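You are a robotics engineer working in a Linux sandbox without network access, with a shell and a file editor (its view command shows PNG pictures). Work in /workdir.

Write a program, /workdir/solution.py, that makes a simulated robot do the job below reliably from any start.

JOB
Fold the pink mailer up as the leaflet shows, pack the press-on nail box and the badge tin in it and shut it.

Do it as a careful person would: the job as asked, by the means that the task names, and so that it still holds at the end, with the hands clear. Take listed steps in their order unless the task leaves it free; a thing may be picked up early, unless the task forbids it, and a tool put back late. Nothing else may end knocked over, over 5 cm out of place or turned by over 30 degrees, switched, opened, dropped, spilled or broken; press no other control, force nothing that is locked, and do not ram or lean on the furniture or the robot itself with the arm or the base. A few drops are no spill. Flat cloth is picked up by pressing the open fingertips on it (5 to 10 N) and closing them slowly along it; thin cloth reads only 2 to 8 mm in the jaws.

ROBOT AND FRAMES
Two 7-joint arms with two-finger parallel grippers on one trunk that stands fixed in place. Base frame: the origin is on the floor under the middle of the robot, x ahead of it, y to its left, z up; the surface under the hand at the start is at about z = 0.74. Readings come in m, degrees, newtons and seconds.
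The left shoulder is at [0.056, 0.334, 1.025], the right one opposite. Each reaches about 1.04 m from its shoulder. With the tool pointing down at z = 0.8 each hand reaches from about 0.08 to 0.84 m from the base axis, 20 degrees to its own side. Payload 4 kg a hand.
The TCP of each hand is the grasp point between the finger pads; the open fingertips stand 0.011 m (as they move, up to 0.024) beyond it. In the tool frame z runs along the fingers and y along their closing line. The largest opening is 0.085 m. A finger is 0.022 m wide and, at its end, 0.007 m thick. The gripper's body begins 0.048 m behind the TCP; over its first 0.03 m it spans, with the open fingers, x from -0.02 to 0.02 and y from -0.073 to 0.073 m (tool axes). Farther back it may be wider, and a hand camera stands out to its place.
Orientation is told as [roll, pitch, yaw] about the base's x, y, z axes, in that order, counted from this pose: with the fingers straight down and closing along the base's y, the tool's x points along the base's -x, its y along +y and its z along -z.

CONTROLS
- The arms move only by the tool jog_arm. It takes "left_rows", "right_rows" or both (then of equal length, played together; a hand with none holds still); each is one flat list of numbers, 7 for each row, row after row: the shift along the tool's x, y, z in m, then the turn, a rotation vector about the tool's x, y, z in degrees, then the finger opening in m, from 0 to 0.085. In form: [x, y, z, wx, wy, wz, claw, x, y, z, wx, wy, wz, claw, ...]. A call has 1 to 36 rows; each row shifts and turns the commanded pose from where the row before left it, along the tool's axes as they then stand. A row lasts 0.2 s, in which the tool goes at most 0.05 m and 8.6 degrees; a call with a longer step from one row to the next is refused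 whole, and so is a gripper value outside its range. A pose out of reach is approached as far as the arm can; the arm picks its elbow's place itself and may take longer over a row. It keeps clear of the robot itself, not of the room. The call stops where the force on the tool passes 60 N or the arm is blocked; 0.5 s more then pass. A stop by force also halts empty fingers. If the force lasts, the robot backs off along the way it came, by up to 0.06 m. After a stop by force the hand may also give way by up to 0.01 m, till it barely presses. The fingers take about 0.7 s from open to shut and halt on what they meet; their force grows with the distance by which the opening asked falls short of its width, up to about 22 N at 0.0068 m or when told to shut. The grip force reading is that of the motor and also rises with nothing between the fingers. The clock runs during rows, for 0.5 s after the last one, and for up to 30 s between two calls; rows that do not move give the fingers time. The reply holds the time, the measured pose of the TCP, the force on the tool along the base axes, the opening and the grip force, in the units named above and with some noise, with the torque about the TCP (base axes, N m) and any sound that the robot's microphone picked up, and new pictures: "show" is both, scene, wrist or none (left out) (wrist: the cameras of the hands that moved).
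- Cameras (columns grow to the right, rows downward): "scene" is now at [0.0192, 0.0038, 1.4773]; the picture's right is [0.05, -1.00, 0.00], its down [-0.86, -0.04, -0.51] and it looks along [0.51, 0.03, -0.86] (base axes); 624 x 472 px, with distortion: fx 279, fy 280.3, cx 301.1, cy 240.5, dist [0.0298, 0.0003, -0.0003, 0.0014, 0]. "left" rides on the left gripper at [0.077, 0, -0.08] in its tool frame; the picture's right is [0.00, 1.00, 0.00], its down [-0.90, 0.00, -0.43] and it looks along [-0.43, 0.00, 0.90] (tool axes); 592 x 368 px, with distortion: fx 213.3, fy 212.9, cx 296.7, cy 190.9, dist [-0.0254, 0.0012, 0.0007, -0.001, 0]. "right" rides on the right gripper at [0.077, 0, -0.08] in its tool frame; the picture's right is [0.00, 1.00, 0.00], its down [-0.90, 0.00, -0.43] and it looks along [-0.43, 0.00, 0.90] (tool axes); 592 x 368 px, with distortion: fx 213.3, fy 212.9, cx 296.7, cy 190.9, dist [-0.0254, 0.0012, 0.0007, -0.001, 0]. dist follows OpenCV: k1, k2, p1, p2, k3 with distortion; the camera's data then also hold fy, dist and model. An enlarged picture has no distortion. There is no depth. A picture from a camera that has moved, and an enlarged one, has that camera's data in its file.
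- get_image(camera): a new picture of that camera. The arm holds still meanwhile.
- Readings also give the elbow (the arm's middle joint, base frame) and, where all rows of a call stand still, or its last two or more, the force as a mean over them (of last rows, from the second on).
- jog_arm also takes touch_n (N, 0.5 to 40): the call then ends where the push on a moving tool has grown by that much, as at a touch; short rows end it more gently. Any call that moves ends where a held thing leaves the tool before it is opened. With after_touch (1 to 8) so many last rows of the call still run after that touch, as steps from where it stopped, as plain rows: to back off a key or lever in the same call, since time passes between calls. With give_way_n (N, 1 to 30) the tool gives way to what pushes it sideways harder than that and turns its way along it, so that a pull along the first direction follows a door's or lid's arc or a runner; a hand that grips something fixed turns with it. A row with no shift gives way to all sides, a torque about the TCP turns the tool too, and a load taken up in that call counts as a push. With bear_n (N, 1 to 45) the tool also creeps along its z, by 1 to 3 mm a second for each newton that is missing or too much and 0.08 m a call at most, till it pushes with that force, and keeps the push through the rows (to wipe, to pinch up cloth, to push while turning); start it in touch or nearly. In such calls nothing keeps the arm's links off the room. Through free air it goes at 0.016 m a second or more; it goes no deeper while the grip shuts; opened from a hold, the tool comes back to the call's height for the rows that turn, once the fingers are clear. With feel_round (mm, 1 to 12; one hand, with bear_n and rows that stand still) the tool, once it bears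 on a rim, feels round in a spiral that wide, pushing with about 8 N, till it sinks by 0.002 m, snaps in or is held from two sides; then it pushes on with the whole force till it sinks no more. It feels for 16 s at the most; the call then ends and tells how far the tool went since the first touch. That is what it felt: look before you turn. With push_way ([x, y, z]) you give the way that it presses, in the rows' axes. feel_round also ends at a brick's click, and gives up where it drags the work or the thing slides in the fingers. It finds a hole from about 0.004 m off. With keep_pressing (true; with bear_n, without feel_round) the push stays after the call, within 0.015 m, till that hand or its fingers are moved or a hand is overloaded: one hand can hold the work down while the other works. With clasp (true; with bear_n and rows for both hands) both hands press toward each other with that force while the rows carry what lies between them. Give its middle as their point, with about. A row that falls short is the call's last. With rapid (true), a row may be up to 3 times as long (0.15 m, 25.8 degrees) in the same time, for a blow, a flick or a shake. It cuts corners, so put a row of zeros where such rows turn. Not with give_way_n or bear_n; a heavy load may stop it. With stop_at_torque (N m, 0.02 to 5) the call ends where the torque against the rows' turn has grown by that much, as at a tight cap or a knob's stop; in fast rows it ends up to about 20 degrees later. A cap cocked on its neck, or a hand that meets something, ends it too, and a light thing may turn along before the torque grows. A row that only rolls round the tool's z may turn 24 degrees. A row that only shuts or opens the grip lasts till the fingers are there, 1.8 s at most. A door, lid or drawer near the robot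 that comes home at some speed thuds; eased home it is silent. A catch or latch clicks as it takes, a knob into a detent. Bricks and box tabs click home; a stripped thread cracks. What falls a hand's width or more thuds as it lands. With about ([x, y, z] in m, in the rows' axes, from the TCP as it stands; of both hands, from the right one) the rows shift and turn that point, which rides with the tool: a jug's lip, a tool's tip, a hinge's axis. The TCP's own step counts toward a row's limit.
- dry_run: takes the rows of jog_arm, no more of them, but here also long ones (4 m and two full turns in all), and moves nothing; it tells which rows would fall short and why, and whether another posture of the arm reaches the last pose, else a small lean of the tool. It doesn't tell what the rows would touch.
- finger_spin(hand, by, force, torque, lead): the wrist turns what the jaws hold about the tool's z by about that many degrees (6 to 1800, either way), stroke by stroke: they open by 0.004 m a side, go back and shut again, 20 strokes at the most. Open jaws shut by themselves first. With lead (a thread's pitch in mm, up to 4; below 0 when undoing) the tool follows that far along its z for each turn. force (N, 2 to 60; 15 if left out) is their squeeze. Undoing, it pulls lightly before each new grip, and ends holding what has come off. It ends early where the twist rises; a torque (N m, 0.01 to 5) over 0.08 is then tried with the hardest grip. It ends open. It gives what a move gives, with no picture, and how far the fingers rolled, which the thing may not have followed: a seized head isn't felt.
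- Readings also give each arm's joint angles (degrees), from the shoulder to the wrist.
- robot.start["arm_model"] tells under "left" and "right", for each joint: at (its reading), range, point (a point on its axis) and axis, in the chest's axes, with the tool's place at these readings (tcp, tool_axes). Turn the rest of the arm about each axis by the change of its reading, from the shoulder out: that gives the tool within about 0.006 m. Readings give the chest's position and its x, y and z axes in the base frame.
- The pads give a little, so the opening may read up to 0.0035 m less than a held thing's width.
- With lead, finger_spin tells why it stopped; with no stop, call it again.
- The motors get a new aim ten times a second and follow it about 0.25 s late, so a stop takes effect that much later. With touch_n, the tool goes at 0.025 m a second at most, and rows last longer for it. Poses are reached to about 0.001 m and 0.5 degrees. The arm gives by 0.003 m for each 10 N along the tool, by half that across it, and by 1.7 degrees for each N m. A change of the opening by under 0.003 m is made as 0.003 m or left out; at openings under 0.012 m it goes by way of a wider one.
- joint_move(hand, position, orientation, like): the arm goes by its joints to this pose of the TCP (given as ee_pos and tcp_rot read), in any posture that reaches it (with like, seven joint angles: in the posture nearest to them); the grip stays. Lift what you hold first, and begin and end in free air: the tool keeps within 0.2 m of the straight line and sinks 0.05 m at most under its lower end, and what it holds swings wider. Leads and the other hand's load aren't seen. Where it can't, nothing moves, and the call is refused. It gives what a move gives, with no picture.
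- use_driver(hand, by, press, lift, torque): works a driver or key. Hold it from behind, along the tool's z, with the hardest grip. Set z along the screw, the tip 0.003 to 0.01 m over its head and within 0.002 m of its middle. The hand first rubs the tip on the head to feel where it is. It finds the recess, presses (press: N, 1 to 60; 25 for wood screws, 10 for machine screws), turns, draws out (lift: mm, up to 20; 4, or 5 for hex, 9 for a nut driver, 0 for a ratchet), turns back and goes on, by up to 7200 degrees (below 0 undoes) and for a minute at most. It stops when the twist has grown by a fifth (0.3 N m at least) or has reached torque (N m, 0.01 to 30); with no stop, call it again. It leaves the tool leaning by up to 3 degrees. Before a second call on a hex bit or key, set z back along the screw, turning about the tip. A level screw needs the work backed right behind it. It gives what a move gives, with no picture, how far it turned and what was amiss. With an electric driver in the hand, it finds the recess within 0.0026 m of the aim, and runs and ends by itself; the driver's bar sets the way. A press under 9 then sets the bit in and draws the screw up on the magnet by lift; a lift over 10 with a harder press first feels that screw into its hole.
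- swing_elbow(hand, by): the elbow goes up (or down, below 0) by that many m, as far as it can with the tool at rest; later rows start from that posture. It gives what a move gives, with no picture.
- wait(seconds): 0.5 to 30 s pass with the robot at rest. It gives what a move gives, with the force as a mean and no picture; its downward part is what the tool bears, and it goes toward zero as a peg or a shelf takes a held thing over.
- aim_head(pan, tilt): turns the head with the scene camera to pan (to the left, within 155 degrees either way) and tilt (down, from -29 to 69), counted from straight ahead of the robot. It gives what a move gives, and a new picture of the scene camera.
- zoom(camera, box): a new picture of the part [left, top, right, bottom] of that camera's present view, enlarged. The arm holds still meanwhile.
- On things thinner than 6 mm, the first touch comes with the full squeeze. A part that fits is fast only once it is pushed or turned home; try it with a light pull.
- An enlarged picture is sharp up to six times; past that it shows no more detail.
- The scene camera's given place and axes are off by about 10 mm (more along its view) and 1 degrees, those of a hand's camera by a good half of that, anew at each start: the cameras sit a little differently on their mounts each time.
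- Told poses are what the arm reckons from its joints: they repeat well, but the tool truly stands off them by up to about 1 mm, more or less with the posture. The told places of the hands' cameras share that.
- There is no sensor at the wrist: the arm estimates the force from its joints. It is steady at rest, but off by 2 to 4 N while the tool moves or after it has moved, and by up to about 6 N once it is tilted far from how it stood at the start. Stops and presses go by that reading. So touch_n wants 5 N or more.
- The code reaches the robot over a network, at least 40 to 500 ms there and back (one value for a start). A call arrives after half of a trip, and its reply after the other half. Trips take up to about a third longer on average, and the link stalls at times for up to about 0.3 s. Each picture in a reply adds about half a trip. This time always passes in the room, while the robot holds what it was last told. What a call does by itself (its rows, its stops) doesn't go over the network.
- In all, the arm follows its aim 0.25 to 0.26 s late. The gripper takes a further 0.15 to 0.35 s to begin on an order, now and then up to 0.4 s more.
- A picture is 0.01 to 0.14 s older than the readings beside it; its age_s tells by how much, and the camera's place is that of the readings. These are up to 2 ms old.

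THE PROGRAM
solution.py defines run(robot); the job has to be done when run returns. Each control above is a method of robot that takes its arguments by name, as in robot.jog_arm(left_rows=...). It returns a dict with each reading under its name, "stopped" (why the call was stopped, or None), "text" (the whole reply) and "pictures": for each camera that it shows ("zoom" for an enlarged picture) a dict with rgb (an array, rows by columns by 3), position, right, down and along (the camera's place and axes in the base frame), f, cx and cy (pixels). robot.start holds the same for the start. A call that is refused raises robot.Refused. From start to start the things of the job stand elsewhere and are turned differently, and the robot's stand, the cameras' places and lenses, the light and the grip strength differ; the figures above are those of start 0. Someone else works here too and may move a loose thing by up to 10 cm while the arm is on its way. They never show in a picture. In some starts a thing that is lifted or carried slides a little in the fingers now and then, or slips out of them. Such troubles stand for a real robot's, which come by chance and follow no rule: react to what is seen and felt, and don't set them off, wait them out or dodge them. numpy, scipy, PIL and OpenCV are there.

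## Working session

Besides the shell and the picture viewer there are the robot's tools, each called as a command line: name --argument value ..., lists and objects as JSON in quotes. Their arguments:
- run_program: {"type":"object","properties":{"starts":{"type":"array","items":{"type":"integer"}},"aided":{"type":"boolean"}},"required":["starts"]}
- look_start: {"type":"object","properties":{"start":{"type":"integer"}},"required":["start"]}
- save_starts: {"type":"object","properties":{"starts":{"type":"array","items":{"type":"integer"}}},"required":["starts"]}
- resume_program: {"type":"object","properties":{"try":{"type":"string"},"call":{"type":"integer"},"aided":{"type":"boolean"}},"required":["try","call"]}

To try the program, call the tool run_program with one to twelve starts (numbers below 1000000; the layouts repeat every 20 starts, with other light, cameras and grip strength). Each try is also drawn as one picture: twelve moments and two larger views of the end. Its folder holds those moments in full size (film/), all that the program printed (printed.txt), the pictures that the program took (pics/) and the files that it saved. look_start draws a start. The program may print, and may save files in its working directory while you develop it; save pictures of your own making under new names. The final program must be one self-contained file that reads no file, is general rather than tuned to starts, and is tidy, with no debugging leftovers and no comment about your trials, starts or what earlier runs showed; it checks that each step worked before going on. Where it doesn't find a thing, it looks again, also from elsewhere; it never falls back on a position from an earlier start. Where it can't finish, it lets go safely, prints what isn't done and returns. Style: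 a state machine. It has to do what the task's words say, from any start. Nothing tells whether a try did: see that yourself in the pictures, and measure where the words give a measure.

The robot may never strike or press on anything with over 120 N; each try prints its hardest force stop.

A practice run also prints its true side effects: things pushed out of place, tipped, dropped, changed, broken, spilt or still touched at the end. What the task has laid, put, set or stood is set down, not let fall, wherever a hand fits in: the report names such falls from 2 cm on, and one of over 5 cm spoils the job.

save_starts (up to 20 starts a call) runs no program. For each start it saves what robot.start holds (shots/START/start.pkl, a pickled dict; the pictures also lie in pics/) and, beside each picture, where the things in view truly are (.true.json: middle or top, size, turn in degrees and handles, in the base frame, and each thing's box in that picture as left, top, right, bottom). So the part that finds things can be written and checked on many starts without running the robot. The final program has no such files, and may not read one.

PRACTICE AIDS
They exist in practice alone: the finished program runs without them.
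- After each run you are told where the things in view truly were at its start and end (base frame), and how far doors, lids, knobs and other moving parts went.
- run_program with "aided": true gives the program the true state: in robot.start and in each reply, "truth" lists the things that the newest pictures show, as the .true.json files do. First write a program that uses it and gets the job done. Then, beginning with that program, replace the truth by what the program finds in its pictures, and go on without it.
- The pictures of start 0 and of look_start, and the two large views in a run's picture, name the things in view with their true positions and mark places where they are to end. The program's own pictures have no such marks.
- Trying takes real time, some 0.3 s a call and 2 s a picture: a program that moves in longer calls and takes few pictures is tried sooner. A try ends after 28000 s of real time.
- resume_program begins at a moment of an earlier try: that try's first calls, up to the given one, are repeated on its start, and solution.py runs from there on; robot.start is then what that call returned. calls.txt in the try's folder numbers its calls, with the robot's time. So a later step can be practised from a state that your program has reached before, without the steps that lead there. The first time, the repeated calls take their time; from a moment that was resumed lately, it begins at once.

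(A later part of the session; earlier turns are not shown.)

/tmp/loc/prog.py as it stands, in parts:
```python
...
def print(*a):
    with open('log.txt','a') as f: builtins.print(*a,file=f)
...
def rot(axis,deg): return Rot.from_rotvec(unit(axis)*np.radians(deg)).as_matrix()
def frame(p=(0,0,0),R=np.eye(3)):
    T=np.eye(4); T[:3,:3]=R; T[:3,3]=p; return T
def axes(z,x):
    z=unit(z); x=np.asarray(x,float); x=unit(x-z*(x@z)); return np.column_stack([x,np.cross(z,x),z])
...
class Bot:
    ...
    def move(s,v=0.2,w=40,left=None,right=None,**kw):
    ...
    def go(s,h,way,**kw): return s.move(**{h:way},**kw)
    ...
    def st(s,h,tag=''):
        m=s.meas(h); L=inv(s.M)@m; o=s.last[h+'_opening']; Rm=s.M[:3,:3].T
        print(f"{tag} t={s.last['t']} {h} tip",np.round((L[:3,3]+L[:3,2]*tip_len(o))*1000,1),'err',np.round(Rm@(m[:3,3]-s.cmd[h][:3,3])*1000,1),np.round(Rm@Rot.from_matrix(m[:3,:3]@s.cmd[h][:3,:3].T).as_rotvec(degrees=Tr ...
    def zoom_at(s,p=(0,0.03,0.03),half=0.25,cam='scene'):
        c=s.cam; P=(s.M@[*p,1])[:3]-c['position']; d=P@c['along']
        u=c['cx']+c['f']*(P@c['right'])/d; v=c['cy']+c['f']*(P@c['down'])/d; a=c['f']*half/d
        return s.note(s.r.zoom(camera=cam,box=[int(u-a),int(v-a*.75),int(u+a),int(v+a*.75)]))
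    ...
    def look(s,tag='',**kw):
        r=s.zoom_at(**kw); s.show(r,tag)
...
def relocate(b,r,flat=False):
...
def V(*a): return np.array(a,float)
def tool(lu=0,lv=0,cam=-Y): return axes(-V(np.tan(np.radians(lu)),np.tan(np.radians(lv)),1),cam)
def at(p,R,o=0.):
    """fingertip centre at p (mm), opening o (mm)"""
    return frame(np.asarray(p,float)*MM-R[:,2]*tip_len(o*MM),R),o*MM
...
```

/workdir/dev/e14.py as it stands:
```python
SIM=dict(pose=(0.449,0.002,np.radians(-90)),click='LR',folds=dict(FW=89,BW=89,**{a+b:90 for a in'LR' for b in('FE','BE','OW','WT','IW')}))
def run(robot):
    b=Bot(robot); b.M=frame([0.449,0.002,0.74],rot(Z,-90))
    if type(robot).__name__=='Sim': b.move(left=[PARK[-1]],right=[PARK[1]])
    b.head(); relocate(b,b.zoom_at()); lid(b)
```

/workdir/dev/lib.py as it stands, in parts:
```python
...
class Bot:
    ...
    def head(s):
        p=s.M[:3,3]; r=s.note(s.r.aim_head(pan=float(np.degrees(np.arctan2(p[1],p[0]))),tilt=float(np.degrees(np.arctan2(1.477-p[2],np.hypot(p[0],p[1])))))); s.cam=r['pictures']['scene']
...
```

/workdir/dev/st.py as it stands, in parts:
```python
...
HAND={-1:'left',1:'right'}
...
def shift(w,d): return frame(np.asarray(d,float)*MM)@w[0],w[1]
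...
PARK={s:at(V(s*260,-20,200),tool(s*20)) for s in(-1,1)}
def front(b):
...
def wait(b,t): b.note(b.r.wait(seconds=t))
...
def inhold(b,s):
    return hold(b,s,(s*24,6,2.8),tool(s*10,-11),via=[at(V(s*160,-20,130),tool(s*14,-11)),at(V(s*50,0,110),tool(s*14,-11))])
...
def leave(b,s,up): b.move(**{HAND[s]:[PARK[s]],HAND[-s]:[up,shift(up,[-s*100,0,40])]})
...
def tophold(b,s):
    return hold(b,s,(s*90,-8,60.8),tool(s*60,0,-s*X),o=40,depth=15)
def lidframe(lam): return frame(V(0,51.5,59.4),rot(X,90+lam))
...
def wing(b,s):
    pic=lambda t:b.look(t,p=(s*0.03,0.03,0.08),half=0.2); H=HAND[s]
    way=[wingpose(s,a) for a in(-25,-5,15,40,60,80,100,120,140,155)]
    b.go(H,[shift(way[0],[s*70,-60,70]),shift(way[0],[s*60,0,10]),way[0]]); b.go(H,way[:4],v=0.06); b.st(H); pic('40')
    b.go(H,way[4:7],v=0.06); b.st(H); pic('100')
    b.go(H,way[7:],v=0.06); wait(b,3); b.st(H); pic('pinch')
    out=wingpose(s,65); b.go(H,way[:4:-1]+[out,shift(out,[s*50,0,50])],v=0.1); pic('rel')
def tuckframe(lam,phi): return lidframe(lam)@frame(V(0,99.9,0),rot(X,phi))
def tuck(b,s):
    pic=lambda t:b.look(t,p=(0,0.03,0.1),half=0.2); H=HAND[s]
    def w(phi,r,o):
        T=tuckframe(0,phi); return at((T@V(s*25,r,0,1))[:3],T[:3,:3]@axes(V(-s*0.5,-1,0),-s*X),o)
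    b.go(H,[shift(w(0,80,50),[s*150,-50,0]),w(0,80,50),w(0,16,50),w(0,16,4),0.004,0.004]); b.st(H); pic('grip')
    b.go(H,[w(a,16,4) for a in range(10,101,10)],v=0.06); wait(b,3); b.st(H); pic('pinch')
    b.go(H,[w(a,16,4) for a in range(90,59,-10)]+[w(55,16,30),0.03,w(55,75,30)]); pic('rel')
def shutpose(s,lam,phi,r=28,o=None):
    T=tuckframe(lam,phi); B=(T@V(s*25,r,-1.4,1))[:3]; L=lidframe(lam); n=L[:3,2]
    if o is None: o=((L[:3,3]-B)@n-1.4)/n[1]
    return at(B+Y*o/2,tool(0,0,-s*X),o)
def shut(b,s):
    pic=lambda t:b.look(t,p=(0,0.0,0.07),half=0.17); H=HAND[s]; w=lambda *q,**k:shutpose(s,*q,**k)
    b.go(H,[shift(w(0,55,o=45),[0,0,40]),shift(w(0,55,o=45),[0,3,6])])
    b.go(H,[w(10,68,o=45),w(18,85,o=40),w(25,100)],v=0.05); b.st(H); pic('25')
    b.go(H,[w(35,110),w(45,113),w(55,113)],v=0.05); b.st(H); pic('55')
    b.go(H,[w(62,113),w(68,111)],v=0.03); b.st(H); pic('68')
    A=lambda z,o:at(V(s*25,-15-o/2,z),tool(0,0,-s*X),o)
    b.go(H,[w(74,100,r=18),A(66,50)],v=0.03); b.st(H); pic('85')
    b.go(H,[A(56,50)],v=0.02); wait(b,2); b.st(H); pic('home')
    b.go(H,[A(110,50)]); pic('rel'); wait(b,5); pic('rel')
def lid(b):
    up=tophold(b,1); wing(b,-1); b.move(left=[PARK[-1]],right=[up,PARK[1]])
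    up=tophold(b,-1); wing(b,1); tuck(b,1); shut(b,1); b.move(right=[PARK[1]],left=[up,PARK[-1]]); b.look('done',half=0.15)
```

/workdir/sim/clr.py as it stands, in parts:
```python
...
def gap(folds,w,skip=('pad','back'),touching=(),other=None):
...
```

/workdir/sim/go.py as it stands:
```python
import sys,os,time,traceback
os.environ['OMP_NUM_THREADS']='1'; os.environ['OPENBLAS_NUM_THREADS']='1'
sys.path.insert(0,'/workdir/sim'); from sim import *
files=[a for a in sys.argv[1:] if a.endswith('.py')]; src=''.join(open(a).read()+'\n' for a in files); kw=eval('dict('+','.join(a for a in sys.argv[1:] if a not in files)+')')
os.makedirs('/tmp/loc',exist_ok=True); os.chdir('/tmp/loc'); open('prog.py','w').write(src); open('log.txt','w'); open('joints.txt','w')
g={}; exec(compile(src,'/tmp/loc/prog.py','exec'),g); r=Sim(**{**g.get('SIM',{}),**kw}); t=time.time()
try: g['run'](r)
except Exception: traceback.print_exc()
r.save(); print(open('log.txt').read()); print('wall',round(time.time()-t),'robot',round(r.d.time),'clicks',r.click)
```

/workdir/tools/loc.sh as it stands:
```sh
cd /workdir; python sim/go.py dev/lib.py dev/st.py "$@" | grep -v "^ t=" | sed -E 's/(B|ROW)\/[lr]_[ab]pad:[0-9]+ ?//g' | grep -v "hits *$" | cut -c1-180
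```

```bash
cd /workdir; sed -i 's/hold(b,s,(s\*90,-8,60.8),tool(s\*60,0,-s\*X),o=40,depth=15)/hold(b,s,(s*82.5,-8,60.8),tool(s*55,0,-s*X),o=40,depth=15)/' dev/st.py
cat > tools/g.sh <<'E'
sed -E 's/ (FW|LBE|LFE|LIW|LOW|LWT|RBE|RFE|RIW|ROW|RWT)=(8[5-9]|9[0-4])//g; s/[LR][FB]E\/[LR][OI]W:[0-9]+ ?//g'
E
sh tools/loc.sh dev/e14.py | sh tools/g.sh
```

```text
mailer at [  0.449   0.002 -90.   ] 5
hold t=5.9 right tip [81.8 -8.  69.2] err [-0.4 -0.  14.3] [0.  0.7 0. ] F [-0.8 -0.  31.5] o 0.0386
LOOK 40 9.9 BW=91 L=6 LLW=29 RLW=-8 |-0 -2 1 y-88.6 t0
     hits RWT/r_apad:10 RWT/r_bpad:10 LLW/l_bpad:4 RLW/r_acoupler:2
LOOK 100 11.6 BW=90 L=5 LLW=100 RLW=-6 |-0 -3 4 y-88.1 t2
     hits LLW/l_bpad:3 RLW/r_acoupler:2 RWT/r_apad:10 RWT/r_bpad:10 LLW/l_bback:6
LOOK pinch 16.3 BW=88 L=-4 LLW=153 |-0 -2 6 y-88.9 t3
     hits LLW/l_bback:5 RLW/r_acoupler:1 RWT/r_apad:10 RWT/r_bpad:11 LLW/l_bpad:4
LOOK rel 18.8 BW=89 L=-2 LLW=89 |-0 -2 2 y-88.9 t0
     hits LLW/l_bpad:2 RWT/r_apad:10 RWT/r_bpad:10 LLW/l_bback:1
hold t=26.7 left tip [-84.3  -8.   62.2] err [-2.   0.   7.4] [ 0.1 -0.3  0. ] F [-4.5  0.  16.2] o 0.0388
LOOK 40 30.7 BW=90 L=3 LLW=90 RLW=2 |15 -14 1 y-99.0 t0
     hits RWT/r_apad:8 RWT/r_bpad:8 LLW/l_bpad:11 LOW/l_bpad:7 LOW/l_apad:11 RLW/r_apad:3
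LOOK 100 32.4 BW=90 L=6 LLW=90 RLW=2 |22 -38 6 y-112.5 t4
     hits RLW/r_apad:4 LOW/l_apad:7 TF/r_acoupler:1 RLW/r_aknuckle:4 TF/r_cam:2
LOOK pinch 37.1 BW=91 L=27 LLW=90 |22 -16 15 y-97.9 t8
     hits TF/r_cam:13 LOW/l_apad:6 BW/LWT:1 LWT/l_apad:1 L/r_bknuckle:4
LOOK rel 39.6 BW=89 L=10 LLW=90 |21 -43 1 y-112.9 t0
     hits L/r_bknuckle:5 TF/r_cam:13 LOW/l_apad:4 LWT/l_apad:1
LOOK grip 44.3 BW=89 L=10 LLW=90 |21 -43 1 y-112.9 t0
   !! None ['IK right fails row 11 [  7.  48. -51. 144. -29. -76. 111.]']
LOOK pinch 51.8 BW=90 L=70 LLW=90 RLW=-7 |23 -20 1 y-108.2 t0
     hits TF/r_bcoupler:2 TF/r_cam:6 L/r_bcoupler:6 TF/r_vis:7 RLW/RWT:18 LOW/l_apad:4 
   !! None ['IK right fails row 1 [  63.   75.   13.  144.  -36. -115.   58.]']
LOOK rel 54.7 BW=89 L=39 LLW=90 |27 -40 1 y-118.3 t0
     hits L/r_bcoupler:5 TF/r_cam:4 TF/r_vis:7 RLW/RWT:15 LOW/l_apad:3
   !! None ['IK right fails row 5 [   4.   80. -122.   96.  -89. -117.  174.]']
   !! None ['IK right fails row 0 [   6.   82. -117.   86.  -97. -117.  174.]']
LOOK 25 59.3 BW=89 L=38 LLW=90 |27 -40 1 y-118.3 t0
LOOK 55 61.0 BW=90 L=61 LLW=90 RLW=-2 |29 -46 1 y-118.2 t0
     hits L/r_bpad:3 RLW/RWT:8
LOOK 68 62.7 BW=90 L=78 LLW=90 RLW=-14 |30 -54 1 y-118.0 t0
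     hits L/r_bpad:9 RLW/RWT:27
LOOK 85 64.6 BW=91 L=82 LLW=90 RLW=-17 |30 -72 1 y-117.6 t0
     hits L/r_bpad:8 RLW/RWT:28
LOOK home 67.7 BW=91 L=89 LLW=90 RLW=-23 |30 -72 1 y-117.6 t0
     hits L/r_bpad:6 RLW/RWT:23 FW/TF:1 L/r_apad:1
LOOK rel 68.6 BW=89 L=50 LLW=90 RLW=-8 |24 -83 1 y-115.4 t0
     hits L/r_bpad:4 RLW/RWT:18 
LOOK rel 73.6 BW=89 L=50 LLW=90 RLW=-8 |24 -83 1 y-115.4 t0
   !! None ['IK right fails row 1 [   2.   89. -121.  108.  -98. -117.  172.]']
LOOK done 77.1 BW=89 L=50 LLW=90 RLW=-8 |24 -83 1 y-115.4 t0

wall 7 robot 77 clicks {'L', 'R'}
```

```bash
cd /workdir; cat > /tmp/c.py <<'E'
import sys; sys.path.insert(0,'/workdir/sim')
from clr import *
F=dict(FW=89,BW=89,**{a+b:90 for a in'LR' for b in('FE','BE','OW','WT','IW')})
for W in(0,92):
  F.update(LLW=W,RLW=W)
  for u in(-29,-47):
    for z in(12,16,20):
        best=[]
        for lean in(0,4,8,12):
            g=max((gap(F,at(V(u,v,z),tool(0,-lean,X),59)),v) for v in range(-12,13,2)); best.append((lean,g[1],*g[0]))
        print(W,u,z,best)
E
python /tmp/c.py
```

```text
0 -29 12 [(0, 0, -5.4, 'bdriver/L'), (4, -4, -4.9, 'bcoupler/L'), (8, -8, -5.5, 'afollower/FW'), (12, -12, -4.0, 'aknuckle/FW')]
0 -29 16 [(0, 10, -5.0, 'bdriver/L'), (4, 8, -5.4, 'bdriver/L'), (8, -4, -4.5, 'afollower/FW'), (12, -12, -3.8, 'apad/FW')]
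0 -29 20 [(0, -12, -3.9, 'aback/FW'), (4, -6, -3.1, 'afollower/FW'), (8, -12, -4.2, 'aknuckle/FW'), (12, -12, -3.9, 'apad/FW')]
0 -47 12 [(0, 0, -5.4, 'bdriver/L'), (4, -4, -4.9, 'bcoupler/L'), (8, -8, -5.5, 'afollower/FW'), (12, -12, -4.0, 'aknuckle/FW')]
0 -47 16 [(0, 10, -5.0, 'bdriver/L'), (4, 8, -5.4, 'bdriver/L'), (8, -4, -4.5, 'afollower/FW'), (12, -12, -3.8, 'apad/FW')]
0 -47 20 [(0, -12, -3.9, 'aback/FW'), (4, -6, -3.1, 'afollower/FW'), (8, -12, -4.2, 'aknuckle/FW'), (12, -12, -3.9, 'apad/FW')]
92 -29 12 [(0, 0, -5.4, 'bdriver/L'), (4, -4, -4.9, 'bcoupler/L'), (8, -8, -5.5, 'afollower/FW'), (12, -12, -4.0, 'aknuckle/FW')]
92 -29 16 [(0, 10, -5.0, 'bdriver/L'), (4, 8, -5.4, 'bdriver/L'), (8, -4, -4.5, 'afollower/FW'), (12, -12, -3.8, 'apad/FW')]
92 -29 20 [(0, -12, -3.9, 'aback/FW'), (4, -6, -3.1, 'afollower/FW'), (8, -12, -4.2, 'aknuckle/FW'), (12, -12, -3.9, 'apad/FW')]
92 -47 12 [(0, 0, -5.8, 'body/LLW'), (4, -4, -4.9, 'bcoupler/L'), (8, -8, -5.5, 'afollower/FW'), (12, -12, -4.0, 'aknuckle/FW')]
92 -47 16 [(0, -12, -5.0, 'afollower/FW'), (4, 6, -5.4, 'bdriver/L'), (8, -4, -4.5, 'afollower/FW'), (12, -12, -3.8, 'apad/FW')]
92 -47 20 [(0, -12, -3.9, 'aback/FW'), (4, -6, -3.1, 'afollower/FW'), (8, -12, -4.2, 'aknuckle/FW'), (12, -12, -3.9, 'apad/FW')]
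```

```bash
cd /workdir; cat > /tmp/c.py <<'E'
import sys; sys.path.insert(0,'/workdir/sim')
from clr import *
F=dict(FW=89,BW=89,**{a+b:90 for a in'LR' for b in('FE','BE','OW','WT','IW')})
for W in(0,92):
  F.update(LLW=W,RLW=W)
  for lv in(-5,-15):
   for u in(-22,-34):
    for z in(12,16,20):
        print(W,lv,u,z,[(lean,*gap(F,at(V(u,2,z),tool(lean,lv,-Y),61))) for lean in(0,4,8,12)])
E
python /tmp/c.py
```

```text
0 -5 -22 12 [(0, 1.2, 'acoupler/LWT'), (4, 5.0, 'acoupler/LWT'), (8, 3.5, 'bpad/B'), (12, 1.1, 'bpad/B')]
0 -5 -22 16 [(0, 1.9, 'acoupler/LWT'), (4, 5.5, 'box/L'), (8, 5.4, 'box/L'), (12, 5.0, 'bpad/B')]
0 -5 -22 20 [(0, 4.8, 'acoupler/LWT'), (4, 5.6, 'box/L'), (8, 5.4, 'box/L'), (12, 5.3, 'box/L')]
0 -5 -34 12 [(0, -5.6, 'afollower/LWT'), (4, -1.4, 'afollower/LWT'), (8, 3.3, 'afollower/LWT'), (12, 1.1, 'bpad/B')]
0 -5 -34 16 [(0, -2.1, 'afollower/LWT'), (4, 2.2, 'afollower/LWT'), (8, 5.4, 'box/L'), (12, 5.0, 'bpad/B')]
0 -5 -34 20 [(0, 1.5, 'afollower/LWT'), (4, 5.6, 'box/L'), (8, 5.4, 'box/L'), (12, 5.3, 'box/L')]
0 -15 -22 12 [(0, 0.7, 'acoupler/LWT'), (4, 4.1, 'bpad/B'), (8, 1.7, 'bpad/B'), (12, -0.4, 'bpad/B')]
0 -15 -22 16 [(0, 1.2, 'afollower/LWT'), (4, 5.0, 'acoupler/LIW'), (8, 5.6, 'bpad/B'), (12, 3.2, 'bpad/B')]
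0 -15 -22 20 [(0, 2.2, 'acoupler/LWT'), (4, 7.1, 'acoupler/LIW'), (8, 9.5, 'bpad/B'), (12, 7.0, 'bpad/B')]
0 -15 -34 12 [(0, -7.0, 'afollower/LWT'), (4, -3.1, 'afollower/LWT'), (8, 0.7, 'acoupler/LWT'), (12, -0.4, 'bpad/B')]
0 -15 -34 16 [(0, -4.0, 'afollower/LWT'), (4, -0.2, 'afollower/LWT'), (8, 4.4, 'afollower/LWT'), (12, 3.2, 'bpad/B')]
0 -15 -34 20 [(0, -1.0, 'afollower/LWT'), (4, 3.4, 'afollower/LWT'), (8, 7.9, 'afollower/LWT'), (12, 7.0, 'bpad/B')]
92 -5 -22 12 [(0, -4.1, 'acoupler/LLW'), (4, -3.9, 'acoupler/LLW'), (8, 3.0, 'acoupler/LLW'), (12, 1.1, 'bpad/B')]
92 -5 -22 16 [(0, -4.4, 'acoupler/LLW'), (4, -3.9, 'acoupler/LLW'), (8, 2.9, 'acoupler/LLW'), (12, 5.0, 'bpad/B')]
92 -5 -22 20 [(0, -4.8, 'acoupler/LLW'), (4, -3.9, 'acoupler/LLW'), (8, 2.9, 'acoupler/LLW'), (12, 5.3, 'box/L')]
92 -5 -34 12 [(0, -5.6, 'afollower/LWT'), (4, -1.4, 'afollower/LWT'), (8, -4.8, 'acoupler/LLW'), (12, -2.9, 'acoupler/LLW')]
92 -5 -34 16 [(0, -2.1, 'afollower/LWT'), (4, -0.1, 'acoupler/LLW'), (8, -5.1, 'acoupler/LLW'), (12, -3.2, 'acoupler/LLW')]
92 -5 -34 20 [(0, 1.5, 'afollower/LWT'), (4, -0.4, 'acoupler/LLW'), (8, -5.5, 'acoupler/LLW'), (12, -3.5, 'acoupler/LLW')]
92 -15 -22 12 [(0, 0.7, 'acoupler/LWT'), (4, 4.1, 'bpad/B'), (8, 1.7, 'bpad/B'), (12, -0.4, 'bpad/B')]
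92 -15 -22 16 [(0, 1.2, 'afollower/LWT'), (4, 5.0, 'acoupler/LIW'), (8, 5.6, 'bpad/B'), (12, 3.2, 'bpad/B')]
92 -15 -22 20 [(0, 2.2, 'acoupler/LWT'), (4, 7.1, 'acoupler/LIW'), (8, 8.5, 'acoupler/LLW'), (12, 7.0, 'bpad/B')]
92 -15 -34 12 [(0, -7.0, 'afollower/LWT'), (4, -3.1, 'afollower/LWT'), (8, 0.7, 'acoupler/LWT'), (12, -0.4, 'bpad/B')]
92 -15 -34 16 [(0, -4.0, 'afollower/LWT'), (4, -0.2, 'afollower/LWT'), (8, 4.4, 'afollower/LWT'), (12, 3.2, 'bpad/B')]
92 -15 -34 20 [(0, -1.0, 'afollower/LWT'), (4, 3.4, 'afollower/LWT'), (8, 7.8, 'acoupler/LLW'), (12, 6.5, 'acoupler/LLW')]
```

```bash
cd /workdir; python - <<'E'
s=open('dev/st.py').read()
i=s.index('def tuckframe')
s=s[:i]+'''def tuckframe(lam,phi): return lidframe(lam)@frame(V(0,99.9,0),rot(X,phi))
def tuck(b,s):
    pic=lambda t:b.look(t,p=(0,0.03,0.1),half=0.2); H=HAND[s]
    def w(phi,r,o,lam=0):
        T=tuckframe(lam,phi); return at((T@V(0,r,0,1))[:3],T[:3,:3]@axes(V(0,-1,0),-s*X),o)
    b.go(H,[shift(w(0,80,50),[s*150,-50,0]),w(0,80,50),w(0,16,50),w(0,16,4),0.004,0.004]); b.st(H); pic('grip')
    b.go(H,[w(a,16,4,8) for a in range(15,96,10)],v=0.06); wait(b,3); b.st(H); pic('pinch')
    b.go(H,[w(a,16,4,(a-55)/5) for a in range(85,54,-10)]+[w(55,16,30),0.03,w(55,75,30)]); pic('rel')
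def shutpose(s,lam,phi,r=28,o=None):
    T=tuckframe(lam,phi); B=(T@V(0,r,-1.4,1))[:3]; L=lidframe(lam); n=L[:3,2]
    if o is None: o=min(((L[:3,3]-B)@n-1.4)/n[1],70)
    return at(B+Y*o/2,tool(0,0,-s*X),o)
def shut(b,s):
    pic=lambda t:b.look(t,p=(0,0.0,0.07),half=0.17); H=HAND[s]; w=lambda *q,**k:shutpose(s,*q,**k)
    b.go(H,[shift(w(0,55,o=45),[0,0,40]),shift(w(0,55,o=45),[0,3,6])])
    b.go(H,[w(10,68,o=45),w(18,85,o=40),w(25,100)],v=0.05); b.st(H); pic('25')
    b.go(H,[w(35,110),w(45,113),w(55,113)],v=0.05); b.st(H); pic('55')
    b.go(H,[w(62,113),w(68,111,24)],v=0.03); b.st(H); pic('68')
    A=lambda z,o:at(V(0,-49+o/2,z),tool(0,0,-s*X),o)
    b.go(H,[w(76,100,r=14),w(84,90,r=6)],v=0.03); b.st(H); pic('85')
    b.go(H,[A(80,50),shift(A(80,0),[0,20,0]),shift(A(54,0),[0,20,0])],v=0.03); wait(b,2); b.st(H); pic('home')
    b.go(H,[A(110,0)]); pic('rel'); wait(b,5); pic('rel')
def pack(b,s,p,yaw):
    pic=lambda t:b.look(t,p=(0,0.0,0.05),half=0.17); H=HAND[s]; M=b.M
    b.M=frame([p[0],p[1],0.74],rot(Z,yaw)); R=tool(0,-15)
    b.go(H,[at(V(0,0,100),R,85),at(V(0,0,8),R,85),at(V(0,0,8),R,60)]); b.go(H,[at(V(0,0,8),R,51),0.051],v=0.02); b.st(H,'grip'); print(b.last.get(H+'_grasp_force'))
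    b.go(H,[at(V(0,0,100),R,51)]); b.M=M; R=tool(-s*10,-15); w=lambda u,v,z,o=51:at(V(s*u,v,z),R,o)
    b.go(H,[w(150,-70,100),w(20,-70,100),w(20,2,85)]); pic('over'); b.go(H,[w(22,2,45),w(36,2,25),w(36,2,15.5)],v=0.05); b.st(H); pic('down')
    b.go(H,[w(36,2,15.5,62),0.062,0.062,w(32,2,40,62),w(20,-10,90,62),w(20,-70,110,62),PARK[s]]); pic('rel')
def lid(b):
    up=inhold(b,-1); wing(b,1); leave(b,1,up)
    up=inhold(b,1); wing(b,-1); leave(b,-1,up); b.go('right',[PARK[1]]); relocate(b,b.zoom_at())
    pack(b,-1,(0.503,0.353),23-90); pack(b,1,(0.524,-0.273),-90-40); relocate(b,b.zoom_at())
    tuck(b,1); relocate(b,b.zoom_at()); shut(b,1); b.move(right=[PARK[1]]); b.look('done',half=0.15)
'''
open('dev/st.py','w').write(s)
E
sh tools/loc.sh dev/e14.py | sh tools/g.sh
```

```text
mailer at [  0.449   0.002 -90.   ] 5
hold t=5.3 left tip [-24.1   6.    5.3] err [-0.   0.2 16.3] [-0.4  0.1 -0. ] F [ 0.   0.4 35.9] o 0.0002
LOOK 40 9.3 BW=91 L=7 RLW=33 |0 -0 1 y-90.0 t0
     hits RLW/r_apad:4 L/l_box:1
LOOK 100 11.0 BW=90 L=6 RLW=105 |-0 -0 1 y-90.0 t0
     hits L/l_box:1 RLW/r_apad:3 RLW/r_aback:5
LOOK pinch 15.7 BW=88 L=-3 RLW=152 |-0 -0 1 y-90.0 t0
     hits RLW/r_aback:4 RLW/r_apad:3
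LOOK rel 18.2 BW=89 L=-2 RLW=88 |-0 -0 1 y-90.0 t0
     hits RLW/r_apad:2 RLW/r_aback:1
hold t=23.7 right tip [24.1  6.   5.3] err [ 0.   0.2 16.3] [-0.4 -0.1  0. ] F [ 0.1  0.4 35.9] o 0.0002
LOOK 40 27.7 BW=91 L=8 LLW=32 RLW=88 |0 1 1 y-89.7 t0
     hits RLW/r_bpad:2 LLW/l_bpad:4 BW/LWT:0 BW/RWT:0 L/r_box:1
LOOK 100 29.4 BW=90 L=6 LLW=105 RLW=88 |0 1 1 y-89.6 t0
     hits BW/LWT:0 BW/RWT:0 L/r_box:1 LLW/l_bpad:3 LLW/l_bback:5
LOOK pinch 34.1 BW=88 L=-3 LLW=152 RLW=88 |0 1 1 y-89.7 t0
     hits LLW/l_bback:4 LLW/l_bpad:3
LOOK rel 36.6 BW=89 L=-2 LLW=88 RLW=88 |0 1 1 y-89.7 t0
     hits LLW/l_bpad:2 LLW/l_bback:2
mailer at [  0.4521  -0.0208 -85.0321] 5
grip t=43.0 left tip [-0.  -0.2  8.6] err [-0.   0.  -0.1] [-0.  0. -0.] F [-0.  -0.  -0.3] o 0.0548
None
LOOK over 47.2 BW=89 LLW=88 RLW=75 |-0 -0 1 y-85.0 t0
     hits RLW/r_bcoupler:1 l_apad/nail:5 l_bpad/nail:5
LOOK down 49.5 BW=89 LLW=88 RLW=75 |-0 -0 1 y-85.0 t0
     hits l_apad/nail:4 l_bpad/nail:5
LOOK rel 53.0 BW=89 LLW=88 RLW=75 |-0 -0 1 y-85.0 t0
     hits l_apad/nail:3 l_bpad/nail:3 B/nail:1
grip t=56.6 right tip [ 0.  -0.1  8.4] err [ 0.  -0.  -0.1] [-0. -0. -0.] F [-0.  -0.  -0.3] o 0.0539
None
LOOK over 60.6 BW=89 LLW=88 RLW=75 |-0 -0 1 y-85.0 t0
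     hits table/tin:2 r_apad/tin:5 r_bpad/tin:5
LOOK down 62.9 BW=89 LLW=88 RLW=75 |0 -0 1 y-85.0 t0
     hits r_apad/tin:4 r_bpad/tin:4 B/tin:2
LOOK rel 66.4 BW=89 LLW=88 RLW=75 |0 -0 1 y-85.0 t0
     hits B/nail:0 r_apad/tin:1 r_bpad/tin:1 B/tin:0
mailer at [  0.4521  -0.0208 -85.0321] 5
LOOK grip 71.1 BW=89 LLW=88 RLW=75 |-0 -0 1 y-85.0 t0
     hits TF/r_apad:3 TF/r_bpad:3
LOOK pinch 78.4 BW=90 L=9 LLW=88 RLW=75 TF=92 |-0 2 1 y-85.0 t0
     hits TF/r_apad:6 TF/r_bpad:3
LOOK rel 81.3 BW=89 LLW=88 RLW=75 TF=51 |-0 2 1 y-85.0 t0
     hits TF/r_apad:4 TF/r_bpad:3
mailer at [  0.4537  -0.0206 -85.037 ] 5
LOOK 25 85.7 BW=90 L=25 LLW=88 RLW=75 TF=91 |0 -0 1 y-85.0 t0
     hits TF/r_bpad:4 L/r_apad:4
LOOK 55 87.4 BW=90 L=33 LLW=88 RLW=70 TF=106 |-0 -0 1 y-85.0 t0
     hits B/tin:0 TF/r_bpad:5 RLW/RWT:103 L/r_apad:16 B/RIW:1 RIW/RLW:9
LOOK 68 88.9 BW=91 L=30 LLW=88 RLW=71 TF=100 |-0 -0 1 y-85.0 t0
     hits B/RIW:1 L/r_apad:17 RLW/RWT:97 RIW/RLW:6 TF/r_bpad:5
LOOK 85 90.2 BW=91 L=30 LLW=88 RLW=71 TF=87 |-0 -0 1 y-85.0 t0
     hits B/RIW:1 L/r_apad:22 TF/r_bpad:4 RLW/RWT:78 RIW/RLW:1
LOOK home 94.7 BW=89 L=5 LLW=88 RLW=72 TF=179 |-0 -84 4 y-85.0 t3
     hits B/RIW:1 B/nail:1 B/tin:1 L/r_apad:31 TF/r_bpad:58 RLW/RWT:69 BW/LWT:3 BW/RWT:3 L/r_aknuckle:32 TF/r_aknuckle:1 L/r_bpad:21
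LOOK rel 95.6 BW=89 L=4 LLW=88 RLW=72 TF=179 |-0 -105 42 y-85.0 t3
     hits L/r_apad:11 L/r_bpad:8 TF/r_bpad:8
LOOK rel 100.6 BW=89 L=4 LLW=88 RLW=72 TF=179 |-0 -105 42 y-85.0 t3
     hits L/r_apad:9 L/r_bpad:8 TF/r_bpad:7
LOOK done 103.5 BW=89 L=5 LLW=88 RLW=72 TF=179 |290 -20 117 y5.0 t16
     hits L/r_apad:9 L/r_bpad:9 TF/r_bpad:7

wall 9 robot 103 clicks {'R', 'L'}
```

```bash
cd /workdir; cat > dev/e15.py <<'E'
def run(robot):
    b=Bot(robot); t=b.T['pink mailer']; b.M=frame([*t['centre'][:2],0.74],rot(Z,t['yaw']))
    b.move(left=[PARK[-1]],right=[at(V(260,0,200),tool(30,0,Y-X))]); b.head(); relocate(b,b.zoom_at(),True); front(b)
    for i in range(2): wait(b,10); b.look('rel')
E
cat dev/lib.py dev/st.py dev/e15.py > solution.py
```

```text
(no output)
```

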